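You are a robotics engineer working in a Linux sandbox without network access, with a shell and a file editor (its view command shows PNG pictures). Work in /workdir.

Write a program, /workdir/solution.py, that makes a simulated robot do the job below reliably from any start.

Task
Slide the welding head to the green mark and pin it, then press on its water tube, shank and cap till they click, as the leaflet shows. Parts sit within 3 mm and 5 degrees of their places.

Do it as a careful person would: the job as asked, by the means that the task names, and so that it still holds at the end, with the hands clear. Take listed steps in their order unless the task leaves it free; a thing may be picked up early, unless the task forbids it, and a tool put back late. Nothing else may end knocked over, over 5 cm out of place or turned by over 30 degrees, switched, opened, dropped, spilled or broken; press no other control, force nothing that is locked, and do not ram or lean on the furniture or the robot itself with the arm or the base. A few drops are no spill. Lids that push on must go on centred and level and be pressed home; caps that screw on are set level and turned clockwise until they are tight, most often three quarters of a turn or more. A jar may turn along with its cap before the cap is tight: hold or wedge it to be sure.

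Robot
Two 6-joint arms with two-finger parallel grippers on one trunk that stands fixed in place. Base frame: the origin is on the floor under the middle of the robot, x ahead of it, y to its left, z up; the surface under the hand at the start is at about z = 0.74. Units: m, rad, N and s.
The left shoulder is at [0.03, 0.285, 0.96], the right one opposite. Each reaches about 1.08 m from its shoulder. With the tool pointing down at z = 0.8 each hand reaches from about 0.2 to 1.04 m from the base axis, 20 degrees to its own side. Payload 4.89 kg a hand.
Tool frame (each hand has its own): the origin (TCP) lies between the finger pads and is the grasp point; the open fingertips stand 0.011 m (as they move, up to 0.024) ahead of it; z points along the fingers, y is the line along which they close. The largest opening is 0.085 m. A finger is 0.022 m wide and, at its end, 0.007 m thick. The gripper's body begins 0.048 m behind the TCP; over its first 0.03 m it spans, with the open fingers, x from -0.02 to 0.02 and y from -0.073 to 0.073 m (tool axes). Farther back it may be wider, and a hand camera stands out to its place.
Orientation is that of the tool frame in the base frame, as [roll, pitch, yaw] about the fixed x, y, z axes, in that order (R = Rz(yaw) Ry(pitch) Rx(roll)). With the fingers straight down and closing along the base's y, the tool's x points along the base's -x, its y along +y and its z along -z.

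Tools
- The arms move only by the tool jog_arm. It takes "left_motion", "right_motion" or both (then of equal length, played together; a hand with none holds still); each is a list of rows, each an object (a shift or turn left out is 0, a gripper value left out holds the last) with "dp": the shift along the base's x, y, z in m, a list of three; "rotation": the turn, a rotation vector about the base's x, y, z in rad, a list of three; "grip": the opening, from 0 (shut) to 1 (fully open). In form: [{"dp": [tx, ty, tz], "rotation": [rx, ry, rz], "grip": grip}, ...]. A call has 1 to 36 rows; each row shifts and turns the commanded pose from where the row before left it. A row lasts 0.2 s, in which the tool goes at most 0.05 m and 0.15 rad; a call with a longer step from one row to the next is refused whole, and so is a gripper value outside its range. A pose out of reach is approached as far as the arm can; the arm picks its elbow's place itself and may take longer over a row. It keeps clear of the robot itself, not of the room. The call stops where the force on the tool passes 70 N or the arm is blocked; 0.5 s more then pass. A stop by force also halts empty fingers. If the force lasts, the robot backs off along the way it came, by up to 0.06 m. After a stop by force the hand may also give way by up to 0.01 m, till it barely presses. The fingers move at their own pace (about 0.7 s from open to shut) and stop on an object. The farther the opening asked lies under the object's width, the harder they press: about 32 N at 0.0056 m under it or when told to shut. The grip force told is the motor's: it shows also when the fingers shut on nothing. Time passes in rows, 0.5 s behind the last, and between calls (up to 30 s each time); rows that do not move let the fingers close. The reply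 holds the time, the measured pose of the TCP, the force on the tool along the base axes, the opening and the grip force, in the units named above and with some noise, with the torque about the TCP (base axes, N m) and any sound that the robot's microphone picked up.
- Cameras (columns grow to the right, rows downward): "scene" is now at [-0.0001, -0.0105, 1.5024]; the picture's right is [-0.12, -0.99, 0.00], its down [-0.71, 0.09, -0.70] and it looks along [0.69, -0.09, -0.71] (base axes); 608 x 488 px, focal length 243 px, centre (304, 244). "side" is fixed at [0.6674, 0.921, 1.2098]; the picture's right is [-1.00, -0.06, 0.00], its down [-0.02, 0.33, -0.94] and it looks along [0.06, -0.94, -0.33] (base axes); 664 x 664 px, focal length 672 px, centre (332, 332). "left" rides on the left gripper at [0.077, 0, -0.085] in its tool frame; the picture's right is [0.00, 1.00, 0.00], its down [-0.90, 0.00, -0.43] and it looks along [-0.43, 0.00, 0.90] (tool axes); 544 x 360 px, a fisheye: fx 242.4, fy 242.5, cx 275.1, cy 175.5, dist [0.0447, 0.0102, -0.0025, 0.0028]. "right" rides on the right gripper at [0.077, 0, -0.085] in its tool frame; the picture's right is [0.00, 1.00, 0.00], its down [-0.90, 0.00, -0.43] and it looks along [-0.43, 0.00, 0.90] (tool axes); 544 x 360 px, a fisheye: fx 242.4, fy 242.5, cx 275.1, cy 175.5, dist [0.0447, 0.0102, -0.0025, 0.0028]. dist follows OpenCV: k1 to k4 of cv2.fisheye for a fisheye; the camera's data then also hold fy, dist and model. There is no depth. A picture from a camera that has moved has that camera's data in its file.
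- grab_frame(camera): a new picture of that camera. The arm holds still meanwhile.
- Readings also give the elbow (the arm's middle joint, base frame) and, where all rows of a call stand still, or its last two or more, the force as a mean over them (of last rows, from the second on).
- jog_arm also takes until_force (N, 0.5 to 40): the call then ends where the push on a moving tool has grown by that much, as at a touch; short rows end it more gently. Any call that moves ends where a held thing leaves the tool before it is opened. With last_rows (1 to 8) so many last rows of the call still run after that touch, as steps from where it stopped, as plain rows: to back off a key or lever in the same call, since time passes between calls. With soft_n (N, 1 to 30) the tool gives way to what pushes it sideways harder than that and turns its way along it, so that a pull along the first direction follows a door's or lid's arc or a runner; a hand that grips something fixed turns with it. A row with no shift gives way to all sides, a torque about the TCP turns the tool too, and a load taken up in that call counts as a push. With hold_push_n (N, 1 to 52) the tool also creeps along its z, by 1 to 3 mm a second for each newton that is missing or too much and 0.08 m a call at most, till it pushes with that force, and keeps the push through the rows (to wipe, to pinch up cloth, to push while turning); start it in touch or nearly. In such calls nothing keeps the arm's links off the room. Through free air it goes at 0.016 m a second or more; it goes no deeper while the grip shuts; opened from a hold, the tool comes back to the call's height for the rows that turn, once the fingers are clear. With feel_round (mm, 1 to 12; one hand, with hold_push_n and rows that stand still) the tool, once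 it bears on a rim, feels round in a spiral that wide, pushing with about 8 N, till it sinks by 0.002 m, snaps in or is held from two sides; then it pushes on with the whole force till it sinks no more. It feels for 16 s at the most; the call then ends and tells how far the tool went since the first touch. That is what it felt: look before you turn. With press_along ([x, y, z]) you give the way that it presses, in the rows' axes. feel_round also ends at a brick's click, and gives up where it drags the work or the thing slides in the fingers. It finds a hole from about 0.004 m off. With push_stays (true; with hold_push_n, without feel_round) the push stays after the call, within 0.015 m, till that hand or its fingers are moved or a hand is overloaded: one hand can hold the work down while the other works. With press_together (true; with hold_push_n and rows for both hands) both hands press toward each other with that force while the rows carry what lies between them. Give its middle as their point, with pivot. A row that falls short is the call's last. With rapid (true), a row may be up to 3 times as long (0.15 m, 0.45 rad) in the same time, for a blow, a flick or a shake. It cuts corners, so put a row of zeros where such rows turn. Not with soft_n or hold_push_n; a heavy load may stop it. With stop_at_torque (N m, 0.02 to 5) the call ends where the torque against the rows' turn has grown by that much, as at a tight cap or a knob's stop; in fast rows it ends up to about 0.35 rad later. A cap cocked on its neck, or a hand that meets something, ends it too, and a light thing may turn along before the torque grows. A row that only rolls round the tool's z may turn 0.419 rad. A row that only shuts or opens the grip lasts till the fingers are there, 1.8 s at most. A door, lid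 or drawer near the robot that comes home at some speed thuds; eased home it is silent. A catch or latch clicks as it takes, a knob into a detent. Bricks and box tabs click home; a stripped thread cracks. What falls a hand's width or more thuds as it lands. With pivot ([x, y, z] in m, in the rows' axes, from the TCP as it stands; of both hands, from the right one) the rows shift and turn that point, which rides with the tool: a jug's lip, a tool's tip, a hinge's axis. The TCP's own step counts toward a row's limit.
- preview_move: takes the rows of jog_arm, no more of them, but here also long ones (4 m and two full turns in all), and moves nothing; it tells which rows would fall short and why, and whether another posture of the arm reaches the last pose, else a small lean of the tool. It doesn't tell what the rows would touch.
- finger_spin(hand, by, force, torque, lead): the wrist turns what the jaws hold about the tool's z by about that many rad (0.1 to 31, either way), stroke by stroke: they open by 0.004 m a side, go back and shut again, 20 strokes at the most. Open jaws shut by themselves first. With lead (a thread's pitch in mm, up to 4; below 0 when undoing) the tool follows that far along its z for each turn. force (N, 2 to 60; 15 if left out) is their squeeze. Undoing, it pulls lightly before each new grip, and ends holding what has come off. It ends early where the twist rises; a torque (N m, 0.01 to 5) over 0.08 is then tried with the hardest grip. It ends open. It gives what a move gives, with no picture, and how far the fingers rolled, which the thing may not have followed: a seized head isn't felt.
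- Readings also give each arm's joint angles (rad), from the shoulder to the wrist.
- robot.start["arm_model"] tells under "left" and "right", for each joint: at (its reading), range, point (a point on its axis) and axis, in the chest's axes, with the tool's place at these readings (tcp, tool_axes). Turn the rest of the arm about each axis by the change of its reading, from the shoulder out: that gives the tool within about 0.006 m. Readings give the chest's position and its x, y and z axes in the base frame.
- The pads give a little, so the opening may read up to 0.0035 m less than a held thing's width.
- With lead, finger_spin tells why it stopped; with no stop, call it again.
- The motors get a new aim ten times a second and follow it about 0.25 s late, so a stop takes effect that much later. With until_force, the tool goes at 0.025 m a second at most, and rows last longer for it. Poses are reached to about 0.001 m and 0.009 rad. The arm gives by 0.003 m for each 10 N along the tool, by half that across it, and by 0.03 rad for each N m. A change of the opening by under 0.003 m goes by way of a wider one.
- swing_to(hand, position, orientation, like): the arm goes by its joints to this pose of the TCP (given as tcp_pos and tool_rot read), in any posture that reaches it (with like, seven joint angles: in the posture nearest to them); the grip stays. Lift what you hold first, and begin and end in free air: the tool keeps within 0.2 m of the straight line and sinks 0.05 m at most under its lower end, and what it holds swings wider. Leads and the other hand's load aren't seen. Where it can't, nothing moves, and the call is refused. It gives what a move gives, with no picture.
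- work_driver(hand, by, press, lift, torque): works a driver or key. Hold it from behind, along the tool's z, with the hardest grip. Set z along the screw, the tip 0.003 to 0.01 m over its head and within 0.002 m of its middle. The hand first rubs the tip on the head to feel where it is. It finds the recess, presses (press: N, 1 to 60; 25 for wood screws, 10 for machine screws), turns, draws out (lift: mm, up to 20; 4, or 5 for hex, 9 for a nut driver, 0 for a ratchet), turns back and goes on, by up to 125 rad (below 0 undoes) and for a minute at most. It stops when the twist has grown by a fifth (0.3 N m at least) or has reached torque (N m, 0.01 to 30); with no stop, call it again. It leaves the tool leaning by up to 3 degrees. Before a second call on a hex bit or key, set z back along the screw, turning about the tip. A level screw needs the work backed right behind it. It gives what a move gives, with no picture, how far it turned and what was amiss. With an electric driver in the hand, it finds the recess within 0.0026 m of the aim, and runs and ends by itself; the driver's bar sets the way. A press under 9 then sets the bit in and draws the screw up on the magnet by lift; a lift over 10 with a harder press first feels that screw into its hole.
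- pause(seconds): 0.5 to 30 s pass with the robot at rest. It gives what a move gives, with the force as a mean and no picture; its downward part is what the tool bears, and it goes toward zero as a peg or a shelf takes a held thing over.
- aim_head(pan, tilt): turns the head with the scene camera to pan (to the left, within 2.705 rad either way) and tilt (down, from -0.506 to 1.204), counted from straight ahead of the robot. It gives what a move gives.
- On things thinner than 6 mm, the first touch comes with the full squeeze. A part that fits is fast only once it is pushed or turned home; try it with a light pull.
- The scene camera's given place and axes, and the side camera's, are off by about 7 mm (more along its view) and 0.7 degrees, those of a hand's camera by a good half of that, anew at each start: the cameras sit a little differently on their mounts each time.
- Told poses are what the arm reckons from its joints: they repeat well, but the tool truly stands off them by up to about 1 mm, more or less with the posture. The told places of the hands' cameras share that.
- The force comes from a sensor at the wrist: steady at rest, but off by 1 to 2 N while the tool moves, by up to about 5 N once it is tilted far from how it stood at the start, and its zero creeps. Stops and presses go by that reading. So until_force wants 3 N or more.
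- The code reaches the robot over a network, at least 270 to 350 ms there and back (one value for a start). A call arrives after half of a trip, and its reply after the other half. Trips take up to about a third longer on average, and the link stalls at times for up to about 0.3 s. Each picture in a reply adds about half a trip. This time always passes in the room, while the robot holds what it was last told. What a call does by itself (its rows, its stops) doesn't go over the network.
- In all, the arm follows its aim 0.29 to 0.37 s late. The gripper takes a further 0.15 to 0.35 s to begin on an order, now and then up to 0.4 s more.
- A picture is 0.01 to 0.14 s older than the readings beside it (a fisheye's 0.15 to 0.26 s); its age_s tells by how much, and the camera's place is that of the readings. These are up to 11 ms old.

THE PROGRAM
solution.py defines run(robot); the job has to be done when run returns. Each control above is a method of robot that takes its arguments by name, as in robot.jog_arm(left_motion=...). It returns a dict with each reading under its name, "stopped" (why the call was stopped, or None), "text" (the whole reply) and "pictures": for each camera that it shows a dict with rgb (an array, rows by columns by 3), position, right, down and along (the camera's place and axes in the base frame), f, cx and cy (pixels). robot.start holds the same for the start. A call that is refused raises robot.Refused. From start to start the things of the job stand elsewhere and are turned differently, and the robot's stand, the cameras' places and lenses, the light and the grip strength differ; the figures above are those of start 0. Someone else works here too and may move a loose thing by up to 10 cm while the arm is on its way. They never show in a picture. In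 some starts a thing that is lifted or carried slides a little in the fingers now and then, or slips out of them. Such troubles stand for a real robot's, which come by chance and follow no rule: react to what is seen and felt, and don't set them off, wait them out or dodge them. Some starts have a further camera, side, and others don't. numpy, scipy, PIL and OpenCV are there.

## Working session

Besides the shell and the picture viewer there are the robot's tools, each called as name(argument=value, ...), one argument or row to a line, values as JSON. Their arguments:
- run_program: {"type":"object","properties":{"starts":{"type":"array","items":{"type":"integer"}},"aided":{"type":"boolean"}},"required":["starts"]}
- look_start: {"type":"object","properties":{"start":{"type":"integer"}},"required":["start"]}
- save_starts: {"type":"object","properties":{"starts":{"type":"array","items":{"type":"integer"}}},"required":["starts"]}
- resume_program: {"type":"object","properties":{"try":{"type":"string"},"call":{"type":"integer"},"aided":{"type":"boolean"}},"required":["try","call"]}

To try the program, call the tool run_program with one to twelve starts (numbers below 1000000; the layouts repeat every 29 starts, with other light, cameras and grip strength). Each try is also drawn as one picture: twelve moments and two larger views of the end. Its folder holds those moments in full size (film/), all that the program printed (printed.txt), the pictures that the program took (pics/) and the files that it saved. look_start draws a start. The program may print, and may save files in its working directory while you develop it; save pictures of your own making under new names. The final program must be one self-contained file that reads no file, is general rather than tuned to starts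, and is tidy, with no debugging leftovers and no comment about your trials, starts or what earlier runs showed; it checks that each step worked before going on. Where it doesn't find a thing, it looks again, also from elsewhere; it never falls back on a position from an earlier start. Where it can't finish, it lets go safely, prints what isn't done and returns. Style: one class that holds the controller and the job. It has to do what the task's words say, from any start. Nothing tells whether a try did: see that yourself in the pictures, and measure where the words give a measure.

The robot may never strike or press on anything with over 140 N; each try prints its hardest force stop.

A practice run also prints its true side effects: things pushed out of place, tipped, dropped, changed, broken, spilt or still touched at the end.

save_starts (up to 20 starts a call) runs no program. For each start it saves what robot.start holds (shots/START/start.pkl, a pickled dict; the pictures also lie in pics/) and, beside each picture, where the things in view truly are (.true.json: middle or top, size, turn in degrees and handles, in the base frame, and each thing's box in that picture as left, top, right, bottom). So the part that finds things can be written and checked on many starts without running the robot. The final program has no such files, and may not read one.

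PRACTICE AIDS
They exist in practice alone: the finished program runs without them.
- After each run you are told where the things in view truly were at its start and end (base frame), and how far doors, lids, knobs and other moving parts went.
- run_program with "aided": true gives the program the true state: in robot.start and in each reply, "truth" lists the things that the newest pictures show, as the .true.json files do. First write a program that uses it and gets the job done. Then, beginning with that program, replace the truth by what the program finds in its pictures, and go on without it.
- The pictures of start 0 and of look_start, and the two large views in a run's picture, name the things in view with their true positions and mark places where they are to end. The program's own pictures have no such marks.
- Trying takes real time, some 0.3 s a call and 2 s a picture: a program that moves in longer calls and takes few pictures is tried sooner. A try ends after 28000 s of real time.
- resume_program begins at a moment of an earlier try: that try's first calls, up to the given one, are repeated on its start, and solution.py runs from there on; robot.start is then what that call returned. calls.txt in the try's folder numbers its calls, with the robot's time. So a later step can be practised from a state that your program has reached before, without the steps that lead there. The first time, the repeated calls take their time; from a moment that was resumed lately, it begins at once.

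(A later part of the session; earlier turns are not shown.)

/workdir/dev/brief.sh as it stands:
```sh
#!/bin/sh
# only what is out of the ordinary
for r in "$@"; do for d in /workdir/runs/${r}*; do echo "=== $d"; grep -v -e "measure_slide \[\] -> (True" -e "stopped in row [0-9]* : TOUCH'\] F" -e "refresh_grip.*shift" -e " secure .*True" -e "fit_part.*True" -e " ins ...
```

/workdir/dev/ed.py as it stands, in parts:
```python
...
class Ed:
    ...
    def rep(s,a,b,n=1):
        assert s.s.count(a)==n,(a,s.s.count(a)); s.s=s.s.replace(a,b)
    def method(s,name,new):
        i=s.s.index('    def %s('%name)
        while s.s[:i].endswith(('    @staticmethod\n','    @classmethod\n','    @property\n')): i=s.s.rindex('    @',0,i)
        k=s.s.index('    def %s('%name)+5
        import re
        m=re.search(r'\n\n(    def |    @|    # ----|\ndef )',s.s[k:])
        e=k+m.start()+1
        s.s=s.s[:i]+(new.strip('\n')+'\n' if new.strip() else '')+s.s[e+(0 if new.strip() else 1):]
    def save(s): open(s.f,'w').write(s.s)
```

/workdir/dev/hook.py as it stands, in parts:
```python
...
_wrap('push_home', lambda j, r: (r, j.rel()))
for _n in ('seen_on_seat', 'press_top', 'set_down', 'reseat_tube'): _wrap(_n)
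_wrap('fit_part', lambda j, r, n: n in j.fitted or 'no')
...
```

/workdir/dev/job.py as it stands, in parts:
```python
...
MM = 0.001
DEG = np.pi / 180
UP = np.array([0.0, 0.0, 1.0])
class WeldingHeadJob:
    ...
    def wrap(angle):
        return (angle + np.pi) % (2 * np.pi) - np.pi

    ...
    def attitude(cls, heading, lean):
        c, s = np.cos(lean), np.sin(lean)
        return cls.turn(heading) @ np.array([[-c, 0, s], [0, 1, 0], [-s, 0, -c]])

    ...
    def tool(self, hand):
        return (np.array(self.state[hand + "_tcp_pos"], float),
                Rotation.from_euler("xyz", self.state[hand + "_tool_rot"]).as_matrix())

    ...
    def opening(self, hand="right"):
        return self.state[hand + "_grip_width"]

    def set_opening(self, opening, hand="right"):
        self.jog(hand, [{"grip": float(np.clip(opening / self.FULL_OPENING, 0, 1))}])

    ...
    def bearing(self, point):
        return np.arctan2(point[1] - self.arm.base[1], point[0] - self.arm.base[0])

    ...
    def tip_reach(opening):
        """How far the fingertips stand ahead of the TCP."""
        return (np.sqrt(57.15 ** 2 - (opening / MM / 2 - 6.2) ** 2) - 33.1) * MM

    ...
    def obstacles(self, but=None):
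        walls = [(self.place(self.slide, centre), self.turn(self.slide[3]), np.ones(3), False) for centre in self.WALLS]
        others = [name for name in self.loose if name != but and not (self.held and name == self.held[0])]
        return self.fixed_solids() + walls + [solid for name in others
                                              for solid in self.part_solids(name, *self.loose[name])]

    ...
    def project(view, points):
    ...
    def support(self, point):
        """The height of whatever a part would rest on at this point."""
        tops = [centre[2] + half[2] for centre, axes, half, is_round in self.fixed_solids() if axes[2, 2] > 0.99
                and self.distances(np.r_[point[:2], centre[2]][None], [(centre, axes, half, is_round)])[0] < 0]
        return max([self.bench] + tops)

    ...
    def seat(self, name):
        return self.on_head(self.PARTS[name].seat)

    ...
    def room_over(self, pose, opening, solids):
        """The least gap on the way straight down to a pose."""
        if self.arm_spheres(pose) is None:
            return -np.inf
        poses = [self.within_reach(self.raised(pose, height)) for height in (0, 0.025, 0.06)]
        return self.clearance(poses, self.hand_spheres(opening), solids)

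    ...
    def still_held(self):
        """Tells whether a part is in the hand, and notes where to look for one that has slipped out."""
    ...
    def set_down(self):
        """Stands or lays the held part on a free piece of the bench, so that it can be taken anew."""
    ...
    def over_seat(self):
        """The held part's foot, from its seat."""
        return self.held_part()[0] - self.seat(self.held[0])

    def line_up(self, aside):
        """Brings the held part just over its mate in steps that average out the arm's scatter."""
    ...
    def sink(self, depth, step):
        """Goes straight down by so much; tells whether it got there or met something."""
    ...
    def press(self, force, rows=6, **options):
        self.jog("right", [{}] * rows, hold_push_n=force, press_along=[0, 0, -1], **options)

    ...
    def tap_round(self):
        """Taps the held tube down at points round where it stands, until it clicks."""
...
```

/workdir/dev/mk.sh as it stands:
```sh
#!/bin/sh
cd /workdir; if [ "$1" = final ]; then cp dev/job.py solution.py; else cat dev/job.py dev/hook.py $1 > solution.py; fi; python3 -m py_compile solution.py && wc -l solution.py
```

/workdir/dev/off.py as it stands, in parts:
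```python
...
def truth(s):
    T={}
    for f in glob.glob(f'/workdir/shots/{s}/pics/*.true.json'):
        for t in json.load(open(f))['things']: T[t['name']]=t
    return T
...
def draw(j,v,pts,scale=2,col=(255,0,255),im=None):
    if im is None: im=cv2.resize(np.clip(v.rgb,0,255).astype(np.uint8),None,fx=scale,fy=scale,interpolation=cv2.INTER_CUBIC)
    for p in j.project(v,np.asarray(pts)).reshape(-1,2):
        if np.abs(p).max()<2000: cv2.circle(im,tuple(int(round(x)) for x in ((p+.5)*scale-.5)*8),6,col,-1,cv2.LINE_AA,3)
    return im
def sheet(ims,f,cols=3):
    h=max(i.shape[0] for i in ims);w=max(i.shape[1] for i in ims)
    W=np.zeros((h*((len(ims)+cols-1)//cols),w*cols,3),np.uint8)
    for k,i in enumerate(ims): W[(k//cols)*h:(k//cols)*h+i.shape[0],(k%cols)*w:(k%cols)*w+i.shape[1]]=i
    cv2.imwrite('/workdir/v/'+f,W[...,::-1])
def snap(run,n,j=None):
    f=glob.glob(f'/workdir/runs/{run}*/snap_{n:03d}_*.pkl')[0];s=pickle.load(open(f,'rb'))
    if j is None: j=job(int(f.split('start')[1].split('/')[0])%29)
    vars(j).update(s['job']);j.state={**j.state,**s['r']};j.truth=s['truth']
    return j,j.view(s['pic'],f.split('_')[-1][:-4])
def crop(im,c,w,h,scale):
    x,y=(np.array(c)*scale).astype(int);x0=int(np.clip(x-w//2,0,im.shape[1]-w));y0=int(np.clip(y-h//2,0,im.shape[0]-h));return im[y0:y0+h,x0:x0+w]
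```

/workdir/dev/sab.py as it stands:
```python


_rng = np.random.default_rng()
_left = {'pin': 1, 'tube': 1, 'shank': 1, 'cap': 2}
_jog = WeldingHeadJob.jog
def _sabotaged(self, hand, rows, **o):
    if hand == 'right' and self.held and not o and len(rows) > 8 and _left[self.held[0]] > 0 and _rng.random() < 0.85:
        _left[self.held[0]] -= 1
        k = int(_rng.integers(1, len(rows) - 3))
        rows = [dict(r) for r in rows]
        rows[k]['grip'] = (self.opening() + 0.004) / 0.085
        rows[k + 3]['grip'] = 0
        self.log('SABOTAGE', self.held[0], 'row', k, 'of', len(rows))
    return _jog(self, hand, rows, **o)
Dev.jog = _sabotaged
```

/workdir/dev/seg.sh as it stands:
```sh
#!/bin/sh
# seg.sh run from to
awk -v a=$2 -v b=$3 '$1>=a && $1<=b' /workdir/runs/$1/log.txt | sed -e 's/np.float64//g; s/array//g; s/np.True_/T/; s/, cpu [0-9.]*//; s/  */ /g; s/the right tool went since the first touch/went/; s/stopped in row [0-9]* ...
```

```bash
cd /workdir; cat dev/t11.py; cat dev/ed.py; cat dev/off.py
```

```text
from off import *
j,v1=snap('020_start11',58);j,v2=snap('020_start11',59,j);j.failed_grips=[];j.tube_points=UP
c=np.array(j.truth['copper shank']['centre']);print(j.truth['copper shank'])
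r=j.spot_part('shank',[v1,v2],c);s,f,a=r[0];print(s,f+a*0.0485-c,a)
t0=time.time();print([(round(s,2),(f+a*0.0485-c).round(4),a.round(2)) for s,f,a in j.spot_propped('shank',[v1,v2],c)[:3]],time.time()-t0)
j.loose['shank']=p=(f,a)
t0=time.time();g=j.plan_grip('shank',j.fitting_grips('shank',*p)+j.lifting_grips('shank',*p));print(g and (g.direct,g.pose[:3],(g.pose[3:]/DEG).round(),g.height,g.opening,g.cost),time.time()-t0)
# a tube and a pin lying against the plate's edge, the holder and the rail
for name,r in (('tube',3),('pin',11.5),('cap',7.9),('shank',13)):
  for label,mid,az in (('plate side',(-67-r-0.5,-50,r),90),('plate end',(0,-128-r-0.5,r),0),('rail side',(-38-r-.5,-85,8+r),90),('trough',(0,-79,22+r),0),('far side',(67+r+.5,-60,r),90)):
    a=j.direction(j.slide[3]+az*DEG,90*DEG);f=j.place(j.slide,mid)-a*j.PARTS[name].middle*MM
    j.loose={name:(f,a)};j.fitted=list(j.PARTS)[:list(j.PARTS).index(name)];p=(f,a);t0=time.time()
    g=j.plan_grip(name,j.fitting_grips(name,*p)+j.lifting_grips(name,*p))
    print(name,label,g and (g.direct,(g.pose[3:]/DEG).round(),g.height,'w',round(g.width*1000),'open',round(g.opening*1000),round(float(g.cost),1)),round(time.time()-t0,1))
import sys
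class Ed:
    def __init__(s,f='/workdir/dev/job.py'): s.f=f; s.s=open(f).read()
    def rep(s,a,b,n=1):
        assert s.s.count(a)==n,(a,s.s.count(a)); s.s=s.s.replace(a,b)
    def method(s,name,new):
        i=s.s.index('    def %s('%name)
        while s.s[:i].endswith(('    @staticmethod\n','    @classmethod\n','    @property\n')): i=s.s.rindex('    @',0,i)
        k=s.s.index('    def %s('%name)+5
        import re
        m=re.search(r'\n\n(    def |    @|    # ----|\ndef )',s.s[k:])
        e=k+m.start()+1
        s.s=s.s[:i]+(new.strip('\n')+'\n' if new.strip() else '')+s.s[e+(0 if new.strip() else 1):]
    def save(s): open(s.f,'w').write(s.s)
import sys,time,pickle,json,glob,numpy as np,cv2
from types import SimpleNamespace
from job import *
import cam
np.set_printoptions(precision=4,suppress=True,linewidth=160)
def job(s):
    d=pickle.load(open(f'/workdir/shots/{s}/start.pkl','rb'))
    return WeldingHeadJob(SimpleNamespace(start=d))
def truth(s):
    T={}
    for f in glob.glob(f'/workdir/shots/{s}/pics/*.true.json'):
        for t in json.load(open(f))['things']: T[t['name']]=t
    return T
def views(j,run):
    out=[]
    for s in cam.load(run):
        j.state={**j.state,**s['r']}
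        out.append(j.view(s['pic'],'right'))
    return out
def draw(j,v,pts,scale=2,col=(255,0,255),im=None):
    if im is None: im=cv2.resize(np.clip(v.rgb,0,255).astype(np.uint8),None,fx=scale,fy=scale,interpolation=cv2.INTER_CUBIC)
    for p in j.project(v,np.asarray(pts)).reshape(-1,2):
        if np.abs(p).max()<2000: cv2.circle(im,tuple(int(round(x)) for x in ((p+.5)*scale-.5)*8),6,col,-1,cv2.LINE_AA,3)
    return im
def sheet(ims,f,cols=3):
    h=max(i.shape[0] for i in ims);w=max(i.shape[1] for i in ims)
    W=np.zeros((h*((len(ims)+cols-1)//cols),w*cols,3),np.uint8)
    for k,i in enumerate(ims): W[(k//cols)*h:(k//cols)*h+i.shape[0],(k%cols)*w:(k%cols)*w+i.shape[1]]=i
    cv2.imwrite('/workdir/v/'+f,W[...,::-1])
def snap(run,n,j=None):
    f=glob.glob(f'/workdir/runs/{run}*/snap_{n:03d}_*.pkl')[0];s=pickle.load(open(f,'rb'))
    if j is None: j=job(int(f.split('start')[1].split('/')[0])%29)
    vars(j).update(s['job']);j.state={**j.state,**s['r']};j.truth=s['truth']
    return j,j.view(s['pic'],f.split('_')[-1][:-4])
def crop(im,c,w,h,scale):
    x,y=(np.array(c)*scale).astype(int);x0=int(np.clip(x-w//2,0,im.shape[1]-w));y0=int(np.clip(y-h//2,0,im.shape[0]-h));return im[y0:y0+h,x0:x0+w]
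```

```bash
cd /workdir/dev; cp job.py job_v3.py; cat > p5.py <<'E'
from ed import Ed
e=Ed()
e.method('lifting_grip','''
    def lifting_grip(self, name, foot, axis, heading, lean, height, aside, depth):
        """The grip on a point of the part's axis, across it, askew or from end to end; None if it is too shallow."""
        part, axes = self.PARTS[name], self.attitude(heading, lean)
        skew = abs(axis @ axes[:, 1])
        width = (part.outline[-1][0] if skew > 0.9 else part.width) * MM
        span = width if skew > 0.9 else (width + 0.022 * skew) / np.sqrt(1 - skew ** 2)
        point = foot + axis * height * MM
        room = point[2] - min(self.support(point), point[2] - part.width / 2 * MM) - 0.001
        depth = min(depth, (room + aside * np.sin(lean) - 0.011 * abs(np.sin(lean))) / np.cos(lean))
        tcp = point - axes @ [aside, 0, self.tip_reach(width) - depth]
        grip = SimpleNamespace(pose=np.r_[tcp, heading, lean], width=width, span=span, height=height, direct=False)
        return grip if depth > 0.001 else None
''')
e.method('lifting_grips','''
    def lifting_grips(self, name, foot, axis):
        """Grips that only serve to lay the part down anew, as (cost, maker, its further arguments)."""
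        part, ahead, azimuth = self.PARTS[name], self.bearing(foot), np.arctan2(axis[1], axis[0])
        length, options = part.outline[-1][0], []
        for turn in (-90, -45, -20, 0, 20, 45, 90, 135, 160, 180, 200, 225):
            heading = ahead + self.wrap(azimuth + turn * DEG - ahead)
            skew = abs(axis @ self.turn(heading)[:, 1])
            if skew > 0.75 and (skew < 0.98 or length > 75):
                continue
            heights = [length / 2] if skew > 0.75 else part.lifts
            leans = (-45, 45) if axis[2] < -0.9 else range(-60, 46, 15)
            cost = 3 + abs(heading - ahead) / 2 + 3 * skew
            options += [(cost + abs(lean) / 30 + 0.4 * rank + abs(aside) / 15 + (10 - depth) / 4,
                         self.lifting_grip, (heading, lean * DEG, height, aside * MM, depth * MM))
                        for lean, aside, depth in product(leans, (-9.5, 0, 9.5), (10, 3))
                        for rank, height in enumerate(heights)]
        return options
''')
e.method('reseat_tube','''
    def settle_in_socket(self):
        """Lets the held shank right itself in the socket, and takes hold of it again."""
        self.sink(self.over_seat()[2] - 0.003, 0.001)
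        self.set_opening(self.opening() + 0.005)
        self.set_opening(0)
        tcp, axes = self.tool("right")
        foot = (self.seat("shank") + 0.001 * UP - tcp) @ axes
        self.held = "shank", np.array([foot[0], self.held[1][1], foot[2]]), UP @ axes

    def reseat_tube(self):
        """Presses the tube home again with the rim of the held shank; tells whether it clicked."""
        self.line_up(0.006 * self.tool("right")[1][:, 1])
        if self.still_held() and not self.sink(0.01, 0.001):
            self.press(self.PARTS["tube"].press)
        self.line_up(np.zeros(3))
        return self.still_held() and self.due() <= 0
''')
e.method('push_home','''
    def push_home(self):
        """Lowers the held part, feeling for the way where it catches on a rim; tells whether it went in."""
        name, feels = self.held[0], 0
        self.line_up(np.zeros(3))
        due = self.due()
        for _ in range(9):
            if name == "shank" and self.due() > 0 and self.still_held():
                if self.over_seat()[2] < 0.012:
                    self.settle_in_socket()
                if not self.reseat_tube():
                    break
                due = 0
            if self.over_seat()[2] < 0.008 or self.sink(self.over_seat()[2] - 0.006, 0.002):
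                if name == "shank" and self.due() > 0:
                    continue
                if self.still_held():
                    self.sink(0.015, 0.001)
            if not self.still_held():
                break
            if self.due() < due or self.over_seat()[2] < (0.017 if name == "tube" else 0.0065):
                self.press(5 if self.due() < due else self.PARTS[name].press)
                if name == "tube" and self.due() >= due:
                    self.tap_round()
                return name != "tube" or self.due() < due
            feels += 1
            if feels > 3:
                break
            self.press(8, 5, feel_round=4)
        return False
''')
e.rep('''        for _ in range(1 if name == "tube" else 3):
            if rise is not None and (rise > 0.0028 or self.due() > 0):''','''        for presses in range(1 if name == "tube" else 3):
            if rise is not None and (rise > 0.0028 or (self.due() > 0 and not presses)):''')
e.rep('''        if self.still_held():
            self.set_down()

    def secure''','''        if self.still_held():
            self.set_down()
        if name == "shank" and self.due() > 0:
            self.secure(self.fitted.pop())

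    def secure''')
e.save()
E
python3 p5.py; python3 t11.py 2>&1 | tail -23
```

```text
0.8553830336563126 [ 0.0002  0.0011 -0.0002] [-0.1514  0.9883  0.0167]
[(np.float64(0.71), array([-0.001 ,  0.0009,  0.0009]), array([-0.13,  0.99, -0.  ])), (np.float64(0.71), array([-0.0002,  0.001 ,  0.0002]), array([-0.15,  0.99,  0.02])), (np.float64(0.48), array([-0.0005, -0.0041,  0.001 ]), array([-0.01, -0.99,  0.14]))] 1.4714486598968506
None 2.681644916534424
tube plate side (False, array([-0.,  0.]), 34.0, 'w', 68, 'open', 80, 13.0) 10.3
tube plate end (False, array([90.,  0.]), 34.0, 'w', 68, 'open', 80, 13.4) 9.4
tube rail side (False, array([45.,  0.]), 20, 'w', 6, 'open', 50, 8.1) 4.1
tube trough (False, array([90.,  0.]), 34.0, 'w', 68, 'open', 80, 7.7) 2.7
tube far side None 9.3
pin plate side (False, array([-0.,  0.]), 25.5, 'w', 51, 'open', 71, 6.8) 0.9
pin plate end (False, array([90.,  0.]), 25.5, 'w', 51, 'open', 71, 10.1) 2.2
pin rail side (False, array([45., 15.]), 39, 'w', 23, 'open', 75, 8.3) 1.8
pin trough (False, array([90.,  0.]), 25.5, 'w', 51, 'open', 71, 7.3) 1.0
pin far side (False, array([-0.,  0.]), 25.5, 'w', 51, 'open', 71, 7.1) 1.0
cap plate side (False, array([-0.,  0.]), 10.0, 'w', 20, 'open', 40, 7.4) 1.7
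cap plate end (False, array([90.,  0.]), 10.0, 'w', 20, 'open', 40, 8.3) 2.0
cap rail side (False, array([45., 15.]), 7, 'w', 16, 'open', 65, 10.0) 4.0
cap trough (False, array([90.,  0.]), 10.0, 'w', 20, 'open', 40, 9.0) 2.7
cap far side (False, array([-0.,  0.]), 10.0, 'w', 20, 'open', 40, 8.4) 2.3
shank plate side (False, array([45.,  0.]), 45, 'w', 24, 'open', 77, 7.4) 2.5
shank plate end (False, array([45., 15.]), 45, 'w', 24, 'open', 69, 10.4) 5.1
shank rail side (False, array([45., 30.]), 45, 'w', 24, 'open', 77, 7.5) 2.8
shank trough (False, array([-45.,   0.]), 45, 'w', 24, 'open', 77, 12.9) 6.0
shank far side (False, array([90., 15.]), 45, 'w', 24, 'open', 37, 9.7) 5.4
```

```bash
cd /workdir/dev; grep -n "def settle_in_socket\|def reseat_tube\|def lifting_grip" job.py; python3 -m py_compile job.py && echo ok; cat > t12.py <<'E'
from off import *
j,v1=snap('020_start11',58);j.failed_grips=[];j.tube_points=UP
a=np.array([-0.1514,0.9883,0.0]);a/=np.linalg.norm(a)
c=np.array(j.truth['copper shank']['centre']);print(c,j.slide,j.leaflet,j.arm)
f=c-a*0.0485
j.loose['shank']=(f,a);solids=j.obstacles(but='shank')
res=[]
for cost,mk,args in j.lifting_grips('shank',f,a):
    g=mk('shank',f,a,*args)
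    if g is None or g.span+0.007>0.085: continue
    r=j.room_over(g.pose,g.span+0.007,solids)
    if np.isfinite(r): res.append((r,np.round(np.array(args[:2])/DEG),args[2:]))
for r in sorted(res,key=lambda x:-x[0])[:8]: print(r)
print(len(res))
E
python3 t12.py
```

```text
1162:    def lifting_grip(self, name, foot, axis, heading, lean, height, aside, depth):
1230:    def lifting_grips(self, name, foot, axis):
1441:    def settle_in_socket(self):
1450:    def reseat_tube(self):
ok
[ 1.068 -0.072  0.755] [ 0.815  -0.0493  0.7397 -0.0014] [ 0.9982  0.1584  0.74   -0.1825] namespace(base=array([ 0.06  , -0.4201,  0.9599]), upper=np.float64(0.42497415766601304), fore=np.float64(0.391962319613362), sideways=np.float64(0.13401626999999997), wrist=np.float64(0.09997591000000007), hand=np.float64(0.24198647))
0
```

```bash
cd /workdir/dev; python3 - <<'E'
from ed import Ed
e=Ed()
e.rep('''            self.secure(self.fitted.pop())
''','''            self.fitted.remove("tube")
            self.secure("tube")
''')
e.save()
E
sed -i "s/'set_down', 'reseat_tube')/'set_down', 'reseat_tube', 'settle_in_socket')/" hook.py; cd ..; grep -c "TRUTH moved" runs/01[5-9]*/log.txt runs/022*/log.txt | grep -v ":0"; dev/mk.sh dev/sab.py
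```

```text
runs/019_start23/log.txt:7
1735 solution.py
```

run_program(
  starts=[18,19,20,21,22,25],
  aided=true,
)

```text
start 18: the program ran to its end; ended at 697 s after 324 calls; force stops 0; side effects: none; picture: runs/024_start18/film.png
truly, at the start (base frame, m): locking pin middle [0.63, -0.119, 0.765], turned -36.0 degrees; brass water tube middle [0.785, -0.223, 0.78], turned -66.0 degrees; copper shank middle [0.965, -0.118, 0.788], turned -52.0 degrees; copper tip cap middle [0.896, -0.236, 0.75], turned 180.0 degrees; welding head middle [0.815, 0.175, 0.792], slid to 0.0 (shut 0.0, open 0.05)
truly, at the end (base frame, m): locking pin middle [0.793, 0.005, 0.776], turned -6.0 degrees; brass water tube middle [0.815, 0.05, 0.834], turned 17.0 degrees; copper shank middle [0.815, 0.05, 0.85], turned 120.0 degrees; copper tip cap middle [0.815, 0.05, 0.899], turned 76.0 degrees
truly, parts that move: welding head slides from 0 (shut) to 50 (open) mm: 0 at the start, -0.2 to 50.6 on the way, 49.7 at the end
Done: the head is pinned at the mark, and tube, shank and cap have clicked home.

start 19: the program ran to its end; ended at 842 s after 376 calls; force stops 0; side effects: none; picture: runs/024_start19/film.png
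truly, at the start (base frame, m): locking pin middle [0.692, -0.306, 0.765], turned -36.0 degrees; brass water tube middle [0.825, -0.221, 0.78], turned -96.0 degrees; copper shank middle [0.642, -0.083, 0.788], turned -23.0 degrees; copper tip cap middle [0.933, -0.197, 0.75], turned 95.0 degrees; grey parts holder middle [0.825, -0.221, 0.752], turned -96.0 degrees; welding head middle [0.865, 0.124, 0.792], slid to 0.0 (shut 0.0, open 0.05)
truly, at the end (base frame, m): locking pin middle [0.843, -0.045, 0.777], turned -11.0 degrees; brass water tube middle [0.865, 0.001, 0.834], turned -104.0 degrees; copper shank middle [0.865, 0.001, 0.85], turned -180.0 degrees; copper tip cap middle [0.865, 0.001, 0.899], turned -20.0 degrees; welding head middle [0.865, 0.075, 0.792], slid to 0.0491 (shut 0.0, open 0.05); leaflet middle [1.136, 0.337, 0.873], turned -101.0 degrees
truly, parts that move: welding head slides from 0 (shut) to 50 (open) mm: 0 at the start, 0 to 51 on the way, 49.1 at the end
Done: the head is pinned at the mark, and tube, shank and cap have clicked home.

start 20: the program ran to its end; ended at 4 s after 1 calls; force stops 0; side effects: none; picture: runs/024_start20/film.png
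truly, at the start (base frame, m): locking pin middle [0.679, -0.094, 0.765], turned -83.0 degrees; brass water tube middle [0.419, -0.083, 0.78], turned -71.0 degrees; copper shank middle [0.656, -0.162, 0.788], turned -28.0 degrees; copper tip cap middle [0.791, -0.085, 0.75], turned 171.0 degrees; welding head middle [0.565, 0.175, 0.792], slid to 0.0 (shut 0.0, open 0.05); leaflet middle [0.775, 0.304, 0.873], turned -78.0 degrees
truly, at the end (base frame, m): locking pin middle [0.679, -0.094, 0.765], turned -83.0 degrees; brass water tube middle [0.419, -0.083, 0.78], turned -71.0 degrees; copper shank middle [0.656, -0.162, 0.788], turned -28.0 degrees; copper tip cap middle [0.791, -0.085, 0.75], turned 171.0 degrees
truly, parts that move: welding head slides from 0 (shut) to 50 (open) mm: 0 at the start, 0 to 0 on the way, 0 at the end
Traceback (most recent call last):
  File "solution.py", line 1706, in run
    try: j.run()
         ~~~~~^^
  File "solution.py", line 1617, in run
    self.work()
    ~~~~~~~~~^^
  File "solution.py", line 1596, in work
    views = self.find_slide()
  File "solution.py", line 1676, in f
    try: r = getattr(WeldingHeadJob, name)(self, *a, **k)
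             ~~~~~~~~~~~~~~~~~~~~~~~~~~~~~^^^^^^^^^^^^^^^
  File "solution.py", line 967, in find_slide
    self.require(error < 0.6 and sum(len(view.screws) for view in views) > 8, "the slide could not be measured")
                 ^^^^^
UnboundLocalError: cannot access local variable 'error' where it is not associated with a value
Traceback (most recent call last):
  File "solution.py", line 1706, in run
    try: j.run()
         ~~~~~^^
  File "solution.py", line 1617, in run
    self.work()
    ~~~~~~~~~^^
  File "solution.py", line 1596, in work
    views = self.find_slide()
  File "solution.py", line 1676, in f
    try: r = getattr(WeldingHeadJob, name)(self, *a, **k)
             ~~~~~~~~~~~~~~~~~~~~~~~~~~~~~^^^^^^^^^^^^^^^
  File "solution.py", line 967, in find_slide
    self.require(error < 0.6 and sum(len(view.screws) for view in views) > 8, "the slide could not be measured")
                 ^^^^^
UnboundLocalError: cannot access local variable 'error' where it is not associated with a value

start 21: the program ran to its end; ended at 564 s after 254 calls; force stops 0; side effects: none; picture: runs/024_start21/film.png
truly, at the start (base frame, m): locking pin middle [0.838, -0.071, 0.773], turned -121.0 degrees; brass water tube middle [0.678, -0.147, 0.78], turned -66.0 degrees; copper shank middle [0.966, -0.159, 0.788], turned 62.0 degrees; copper tip cap middle [0.898, -0.186, 0.75], turned -166.0 degrees; grey parts holder middle [0.678, -0.147, 0.752], turned -66.0 degrees; welding head middle [0.815, 0.174, 0.792], slid to 0.0 (shut 0.0, open 0.05)
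truly, at the end (base frame, m): locking pin middle [0.793, 0.005, 0.776], turned -100.0 degrees; brass water tube middle [0.815, 0.05, 0.834], turned -75.0 degrees; copper shank middle [0.815, 0.05, 0.85], turned 26.0 degrees; copper tip cap middle [0.815, 0.051, 0.9], turned 0.0 degrees; grey parts holder middle [0.678, -0.147, 0.752], turned -66.0 degrees
truly, parts that move: welding head slides from 0 (shut) to 50 (open) mm: 0 at the start, -0.4 to 50.2 on the way, 49.6 at the end
Done: the head is pinned at the mark, and tube, shank and cap have clicked home.

start 22: the program ran to its end; ended at 414 s after 171 calls; force stops 0; side effects: none; picture: runs/024_start22/film.png
truly, at the start (base frame, m): locking pin middle [0.798, -0.241, 0.765], turned -26.0 degrees; brass water tube middle [0.641, -0.128, 0.78], turned -73.0 degrees; copper shank middle [0.824, -0.313, 0.788], turned -100.0 degrees; copper tip cap middle [0.733, -0.203, 0.75], turned -141.0 degrees; welding head middle [0.765, 0.174, 0.792], slid to 0.0 (shut 0.0, open 0.05); grey parts holder middle [0.641, -0.128, 0.752], turned -73.0 degrees
truly, at the end (base frame, m): locking pin middle [0.743, 0.005, 0.776], turned 5.0 degrees; brass water tube middle [0.695, -0.167, 0.743], turned -148.0 degrees; copper shank middle [0.824, -0.313, 0.788], turned -100.0 degrees; copper tip cap middle [0.733, -0.203, 0.75], turned -141.0 degrees; grey parts holder middle [0.641, -0.128, 0.752], turned -73.0 degrees
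truly, parts that move: welding head slides from 0 (shut) to 50 (open) mm: 0 at the start, -0.9 to 50.3 on the way, 50.3 at the end
Stopped: the tube would not go home. Not done: tube, shank, cap.

start 25: the program ran to its end; ended at 3 s after 1 calls; force stops 0; side effects: none; picture: runs/024_start25/film.png
truly, at the start (base frame, m): locking pin middle [0.747, -0.051, 0.765], turned -152.0 degrees; brass water tube middle [0.79, -0.185, 0.78], turned -94.0 degrees; copper shank middle [0.94, -0.17, 0.788], turned 105.0 degrees; copper tip cap middle [0.804, -0.297, 0.75], turned -29.0 degrees; welding head middle [0.865, 0.175, 0.792], slid to 0.0 (shut 0.0, open 0.05)
truly, at the end (base frame, m): locking pin middle [0.747, -0.051, 0.765], turned -152.0 degrees; brass water tube middle [0.79, -0.185, 0.78], turned -94.0 degrees; copper shank middle [0.94, -0.17, 0.788], turned 105.0 degrees; copper tip cap middle [0.804, -0.297, 0.75], turned -29.0 degrees
truly, parts that move: welding head slides from 0 (shut) to 50 (open) mm: 0 at the start, 0 to 0 on the way, 0 at the end
Traceback (most recent call last):
  File "solution.py", line 1706, in run
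    try: j.run()
         ~~~~~^^
  File "solution.py", line 1617, in run
    self.work()
    ~~~~~~~~~^^
  File "solution.py", line 1596, in work
    views = self.find_slide()
  File "solution.py", line 1676, in f
    try: r = getattr(WeldingHeadJob, name)(self, *a, **k)
             ~~~~~~~~~~~~~~~~~~~~~~~~~~~~~^^^^^^^^^^^^^^^
  File "solution.py", line 967, in find_slide
    self.require(error < 0.6 and sum(len(view.screws) for view in views) > 8, "the slide could not be measured")
                 ^^^^^
UnboundLocalError: cannot access local variable 'error' where it is not associated with a value
Traceback (most recent call last):
  File "solution.py", line 1706, in run
    try: j.run()
         ~~~~~^^
  File "solution.py", line 1617, in run
    self.work()
    ~~~~~~~~~^^
  File "solution.py", line 1596, in work
    views = self.find_slide()
  File "solution.py", line 1676, in f
    try: r = getattr(WeldingHeadJob, name)(self, *a, **k)
             ~~~~~~~~~~~~~~~~~~~~~~~~~~~~~^^^^^^^^^^^^^^^
  File "solution.py", line 967, in find_slide
    self.require(error < 0.6 and sum(len(view.screws) for view in views) > 8, "the slide could not be measured")
                 ^^^^^
UnboundLocalError: cannot access local variable 'error' where it is not associated with a value
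```

```bash
cd /workdir; head -c 1500 runs/024_start20/log.txt; echo; head -c 1500 runs/024_start25/log.txt; echo; cat runs/024_start20/calls.txt; ls shots; W=200 dev/brief.sh 024_start22 | tail -n +5
```

```text
   3.4 c1    travel [] -> FAILED [0.5048 0.106  1.0271 0.0241 0.    ] at [ 0.6659 -0.4086  1.0907 -0.0006 -0.    ] (pic 0, cpu 0.3)
   3.4 c1    travel [] -> FAILED [0.4962 0.1058 1.0452 0.0241 0.    ] at [ 0.6659 -0.4086  1.0907 -0.0006 -0.    ] (pic 0, cpu 0.3)
   3.4 c1    travel [] -> FAILED [ 0.5068  0.1219  1.0271 -0.2377  0.    ] at [ 0.6659 -0.4086  1.0907 -0.0006 -0.    ] (pic 0, cpu 0.3)
   3.4 c1    travel [] -> FAILED [ 0.5412  0.1068  1.0347  0.0241 -0.1745] at [ 0.6659 -0.4086  1.0907 -0.0006 -0.    ] (pic 0, cpu 0.3)
   3.4 c1   look_at [] -> NO VIEW (array([0.5663, 0.1064, 0.823 ]), np.float64(0.02412743157956961), 0.0, 0.32) (pic 0, cpu 1.3)
   3.4 c1    travel [] -> FAILED [0.5514 0.0655 0.9607 1.2459 0.0873] at [ 0.6659 -0.4086  1.0907 -0.0006 -0.    ] (pic 0, cpu 0.4)
   3.4 c1    travel [] -> FAILED [0.5482 0.0559 0.9779 1.2459 0.0873] at [ 0.6659 -0.4086  1.0907 -0.0006 -0.    ] (pic 0, cpu 0.4)
   3.4 c1    travel [] -> FAILED [0.5413 0.0707 0.9607 0.9841 0.0873] at [ 0.6659 -0.4086  1.0907 -0.0006 -0.    ] (pic 0, cpu 0.4)
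   3.4 c1    travel [] -> FAILED [ 0.5593  0.0887  0.9661  1.2459 -0.0873] at [ 0.6659 -0.4086  1.0907 -0.0006 -0.    ] (pic 0, cpu 0.3)
   3.4 c1   look_at [] -> NO VIEW (array([0.5663, 0.1064, 0.823 ]), np.float64(1.2458579079756003), 0.08726646259971647, 0.25) (pic 0, cpu 1.4)
   3.4 c1    travel [] -> FAILED [ 0.5269  0.1452  0.9563 -0.7613  0.1745] at [ 0.6659 -0.4086  1.0907 -0.0006 -0.    ] (pic 0, cpu 0.3)
   3.4 c1    travel
   3.1 c1    travel [] -> FAILED [ 0.7759  0.1075  1.0136 -0.0009  0.1745] at [ 0.5846 -0.4085  1.094   0.0016  0.    ] (pic 0, cpu 0.2)
   3.1 c1    travel [] -> FAILED [ 0.7643  0.1075  1.0299 -0.0009  0.1745] at [ 0.5846 -0.4085  1.094   0.0016  0.    ] (pic 0, cpu 0.2)
   3.1 c1    travel [] -> FAILED [ 0.7442  0.1076  0.9941 -0.0009  0.3491] at [ 0.5846 -0.4085  1.094   0.0016  0.    ] (pic 0, cpu 0.3)
   3.1 c1    travel [] -> FAILED [0.7794 0.0828 1.0136 0.2609 0.1745] at [ 0.5846 -0.4085  1.094   0.0016  0.    ] (pic 0, cpu 0.3)
   3.1 c1   look_at [] -> NO VIEW (array([0.8714, 0.1086, 0.823 ]), np.float64(-0.0008936085770210964), 0.0, 0.32) (pic 0, cpu 1.0)
   3.1 c1    travel [] -> FAILED [0.8497 0.0459 0.9514 1.2208 0.2618] at [ 0.5846 -0.4085  1.094   0.0016  0.    ] (pic 0, cpu 0.2)
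   3.1 c1    travel [] -> FAILED [0.8452 0.0337 0.9666 1.2208 0.2618] at [ 0.5846 -0.4085  1.094   0.0016  0.    ] (pic 0, cpu 0.2)
   3.1 c1    travel [] -> FAILED [0.8342 0.0536 0.9514 0.959  0.2618] at [ 0.5846 -0.4085  1.094   0.0016  0.    ] (pic 0, cpu 0.2)
   3.1 c1    travel [] -> FAILED [0.8424 0.0259 0.9379 1.2208 0.4363] at [ 0.5846 -0.4085  1.094   0.0016  0.    ] (pic 0, cpu 0.3)
   3.1 c1   look_at [] -> NO VIEW (array([0.8714, 0.1086, 0.823 ]), np.float64(1.2208368678190096), 0.08726646259971647, 0.25) (pic 0, cpu 1.0)
   3.1 c1    travel [] -> FAILED [ 0.7867  0.1564  0.9298 -0.5245  0.5236] at [ 0.5846 -0.4085  1.094   0.0016  0.    ] (pic 0, cpu 0.2)
   3.1 c1    tra
1 3.4 s jog_arm
0
1
10
11
12
13
14
15
16
17
18
19
2
20
21
22
23
24
25
26
27
28
3
4
5
6
7
8
9
 98.3 c40 check_in_hand [] -> (T, ([18.1003, 0.4097, 60.4943]), (19.7), 'true-believed [-1.5 -1.5 0.3] tilt 1 / 0.4') (pic 15)
 118.1 c50 push_home [] -> (True, 'foot-seat [ 0.2 -0.3 0.5]') (pic 15)
 126.4 c55 seen_on_seat ['pin'] -> (([0.7435, 0.0058, 0.7525]), ([0., 0., 1.])) (pic 16)
 134.4 c60 plan_grip ['tube'] -> fit head 27 lean 20 h 38 open 26 w 6 cost 0.2 (pic 18)
 151.2 c67 SABOTAGE tube row 5 of 11
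 154.4 c68 . {} ['heard: thud'] F [0.6, 0.7, -0.7] w 0.0 foot-seat [ -0.2 -94.9 57.8]
 154.4 c68 aim_part [] -> (False, '', ([-0., 20.])) (pic 20)
 154.4 c68 fit_part ['tube'] -> no (pic 20)
 169.7 c76 plan_grip ['tube'] -> LIFT head -47 lean 0 h 6 open 26 w 6 cost 4.9 (pic 24)
 198.7 c85 . {} ['stopped in row 7 : the held thing left the tool'] F [0.5, 0.3, 0.0] w 0.0 foot-seat [ -42.5 -164.3 62.2]
 198.7 c85 travel [] -> FAILED [ 0.5222 0.0777 0.795 1.326 -0.0004] at [ 0.7186 -0.1089 0.8842 -0.8126 -0.001 ] (pic 26)
 198.7 c85 set_down [] -> None (pic 26)
 198.7 c85 fit_part ['tube'] -> no (pic 26)
 205.7 c90 plan_grip ['tube'] -> LIFT head -45 lean 0 h 20 open 26 w 6 cost 4.6 (pic 28)
 219.5 c93 TRUTH moved brass water tube [0.701, -0.094, 0.743] -> [0.695, -0.167, 0.743] 90 -148.0
 219.5 c94 follow_part ['tube'] -> LOST (pic 30)
 222.8 c95 pick ['tube'] -> (False, 0.0258, 0.1, None) (pic 30)
 222.8 c95 fit_part ['tube'] -> no (pic 30)
 229.1 c99 spot_propped ['tube'] -> [((0.71), 32), ((0.68), 31), ((0.63), 47)] (pic 32)
 240.9 c103 spot_propped ['tube'] -> [((0.52), 45), ((0.51), 37), ((0.63), 34)] (pic 34)
 240.9 c103 plan_grip ['tube'] -> LIFT head -16 lean 0 h 34 open 30 w 6 cost 3.9 (pic 34)
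 250.8 c106 follow_part ['tube'] -> LOST (pic 35)
 250.8 c106 pick ['tube'] -> (False, 0.03, 0.1, None) (pic 35)
 250.8 c106 fit_part ['tube'] -> no (pic 35)
 257.0 c110 spot_propped ['tube'] -> [((0.56), 33), ((0.54), 33), ((0.47), 42)] (pic 37)
 257.0 c110 plan_grip ['tube'] -> LIFT head 1 lean 0 h 34 open 26 w 6 cost 4.5 (pic 37)
 279.4 c117 pick ['tube'] -> (False, 0.0255, 0.1, None) (pic 38)
 279.4 c117 fit_part ['tube'] -> no (pic 38)
 285.2 c121 spot_propped ['tube'] -> [((0.39), 44), ((0.54), 34), ((0.55), 34)] (pic 40)
 285.2 c121 plan_grip ['tube'] -> LIFT head -2 lean 0 h 34 open 26 w 6 cost 4.3 (pic 40)
 306.1 c127 pick ['tube'] -> (False, 0.0262, 0.0, None) (pic 41)
 306.1 c127 fit_part ['tube'] -> no (pic 41)
 311.9 c131 spot_propped ['tube'] -> [((0.35), 43), ((0.55), 34), ((0.54), 34)] (pic 43)
 311.9 c131 plan_grip ['tube'] -> fit head -2 lean 54 h 54 open 26 w 6 cost 3.5 (pic 43)
 321.6 c134 follow_part ['tube'] -> LOST (pic 44)
 321.6 c134 pick ['tube'] -> (False, 0.0255, 0.0, None) (pic 44)
 321.6 c134 fit_part ['tube'] -> no (pic 44)
 328.6 c138 spot_propped ['tube'] -> [((0.53), 32), ((0.61), 34), ((0.37), 45)] (pic 46)
 328.6 c138 plan_grip ['tube'] -> LIFT head -3 lean -15 h 34 open 26 w 6 cost 4.0 (pic 46)
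 338.8 c141 follow_part ['tube'] -> LOST (pic 47)
 338.8 c141 pick ['tube'] -> (False, 0.0262, 0.0, None) (pic 47)
 338.8 c141 fit_part ['tube'] -> no (pic 47)
 345.4 c145 spot_propped ['tube'] -> [((0.57), 32), ((0.56), 33), ((0.35), 44)] (pic 49)
 345.4 c145 plan_grip ['tube'] -> LIFT head -35 lean 0 h 34 open 35 w 6 cost 5.2 (pic 49)
 357.9 c148 follow_part ['tube'] -> LOST (pic 50)
 357.9 c148 pick ['tube'] -> (False, 0.0357, 0.0, None) (pic 50)
 357.9 c148 fit_part ['tube'] -> no (pic 50)
 364.4 c152 spot_propped ['tube'] -> [((0.6), 31), ((0.58), 35), ((0.4), 44)] (pic 52)
 364.4 c152 plan_grip ['tube'] -> LIFT head -10 lean -15 h 34 open 30 w 6 cost 5.5 (pic 52)
 374.6 c155 follow_part ['tube'] -> LOST (pic 53)
 374.6 c155 pick ['tube'] -> (False, 0.0308, 0.1, None) (pic 53)
 374.6 c155 fit_part ['tube'] -> no (pic 53)
 381.2 c159 spot_propped ['tube'] -> [((0.5), 33), ((0.45), 52), ((0.53), 33)] (pic 55)
 381.2 c159 plan_grip ['tube'] -> LIFT head 16 lean 0 h 34 open 18 w 6 cost 4.3 (pic 55)
 390.4 c162 follow_part ['tube'] -> LOST (pic 56)
 390.4 c162 pick ['tube'] -> (False, 0.0175, 0.0, None) (pic 56)
 390.4 c162 fit_part ['tube'] -> no (pic 56)
 397.2 c166 spot_propped ['tube'] -> [((0.61), 32), ((0.62), 33), ((0.39), 45)] (pic 58)
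 397.2 c166 plan_grip ['tube'] -> LIFT head -1 lean 0 h 20 open 30 w 6 cost 5.5 (pic 58)
 408.0 c169 follow_part ['tube'] -> LOST (pic 59)
 408.0 c169 pick ['tube'] -> (False, 0.0308, 0.0, None) (pic 59)
 408.0 c169 fit_part ['tube'] -> no (pic 59)
```

```bash
cd /workdir/dev; W=330 ./seg.sh 024_start22 198 258 | grep -e inspect -e TRUTH; cat > t13.py <<'E'
from off import *
ims=[];j=None
for n in (28,30,31,32,33,34):
    j,v=snap('024_start22',n,j)
    c=np.array(j.truth['brass water tube']['centre'])
    im=draw(j,v,[c]);ims.append(crop(im,j.project(v,c),420,360,2))
sheet(ims,'a.png')
E
python3 t13.py
```

```text
 205.7 c90 inspect ['tube'] -> (True, 'tube [ 0.701 -0.094 0.743] t89 err [-0.1 -0.1 0.4] t90 | shank [ 0.825 -0.312 0.789] t0 err [0.6 0.8 0.6] t0 | cap [ 0.733 -0.203 0.75 ] t0 err [-0. 0.5 0.1] t0') (pic 28)
 219.5 c93 TRUTH moved tube [0.701, -0.094, 0.743] -> [0.695, -0.167, 0.743] 90 -148.0
 229.1 c99 inspect ['tube'] -> (True, 'tube [ 0.704 -0.179 0.742] t33 err [ 8.8 -12.4 -1.1] t90 | shank [ 0.825 -0.312 0.789] t0 err [0.6 0.8 0.6] t0 | cap [ 0.733 -0.203 0.75 ] t0 err [-0.1 0.4 0.1] t0') (pic 32)
 240.9 c103 inspect ['tube'] -> (True, 'tube [ 0.71 -0.185 0.739] t34 err [ 14.6 -18.2 -3.8] t90 | shank [ 0.825 -0.312 0.789] t0 err [0.6 0.8 0.6] t0 | cap [ 0.733 -0.203 0.75 ] t0 err [0.1 0.3 0.1] t0') (pic 34)
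 257.0 c110 inspect ['tube'] -> (True, 'tube [ 0.71 -0.185 0.739] t33 err [ 14.5 -17.8 -4.2] t90 | shank [ 0.825 -0.312 0.789] t0 err [0.6 0.8 0.6] t0 | cap [ 0.733 -0.203 0.75 ] t0 err [0.3 0.2 0.2] t0') (pic 37)
```

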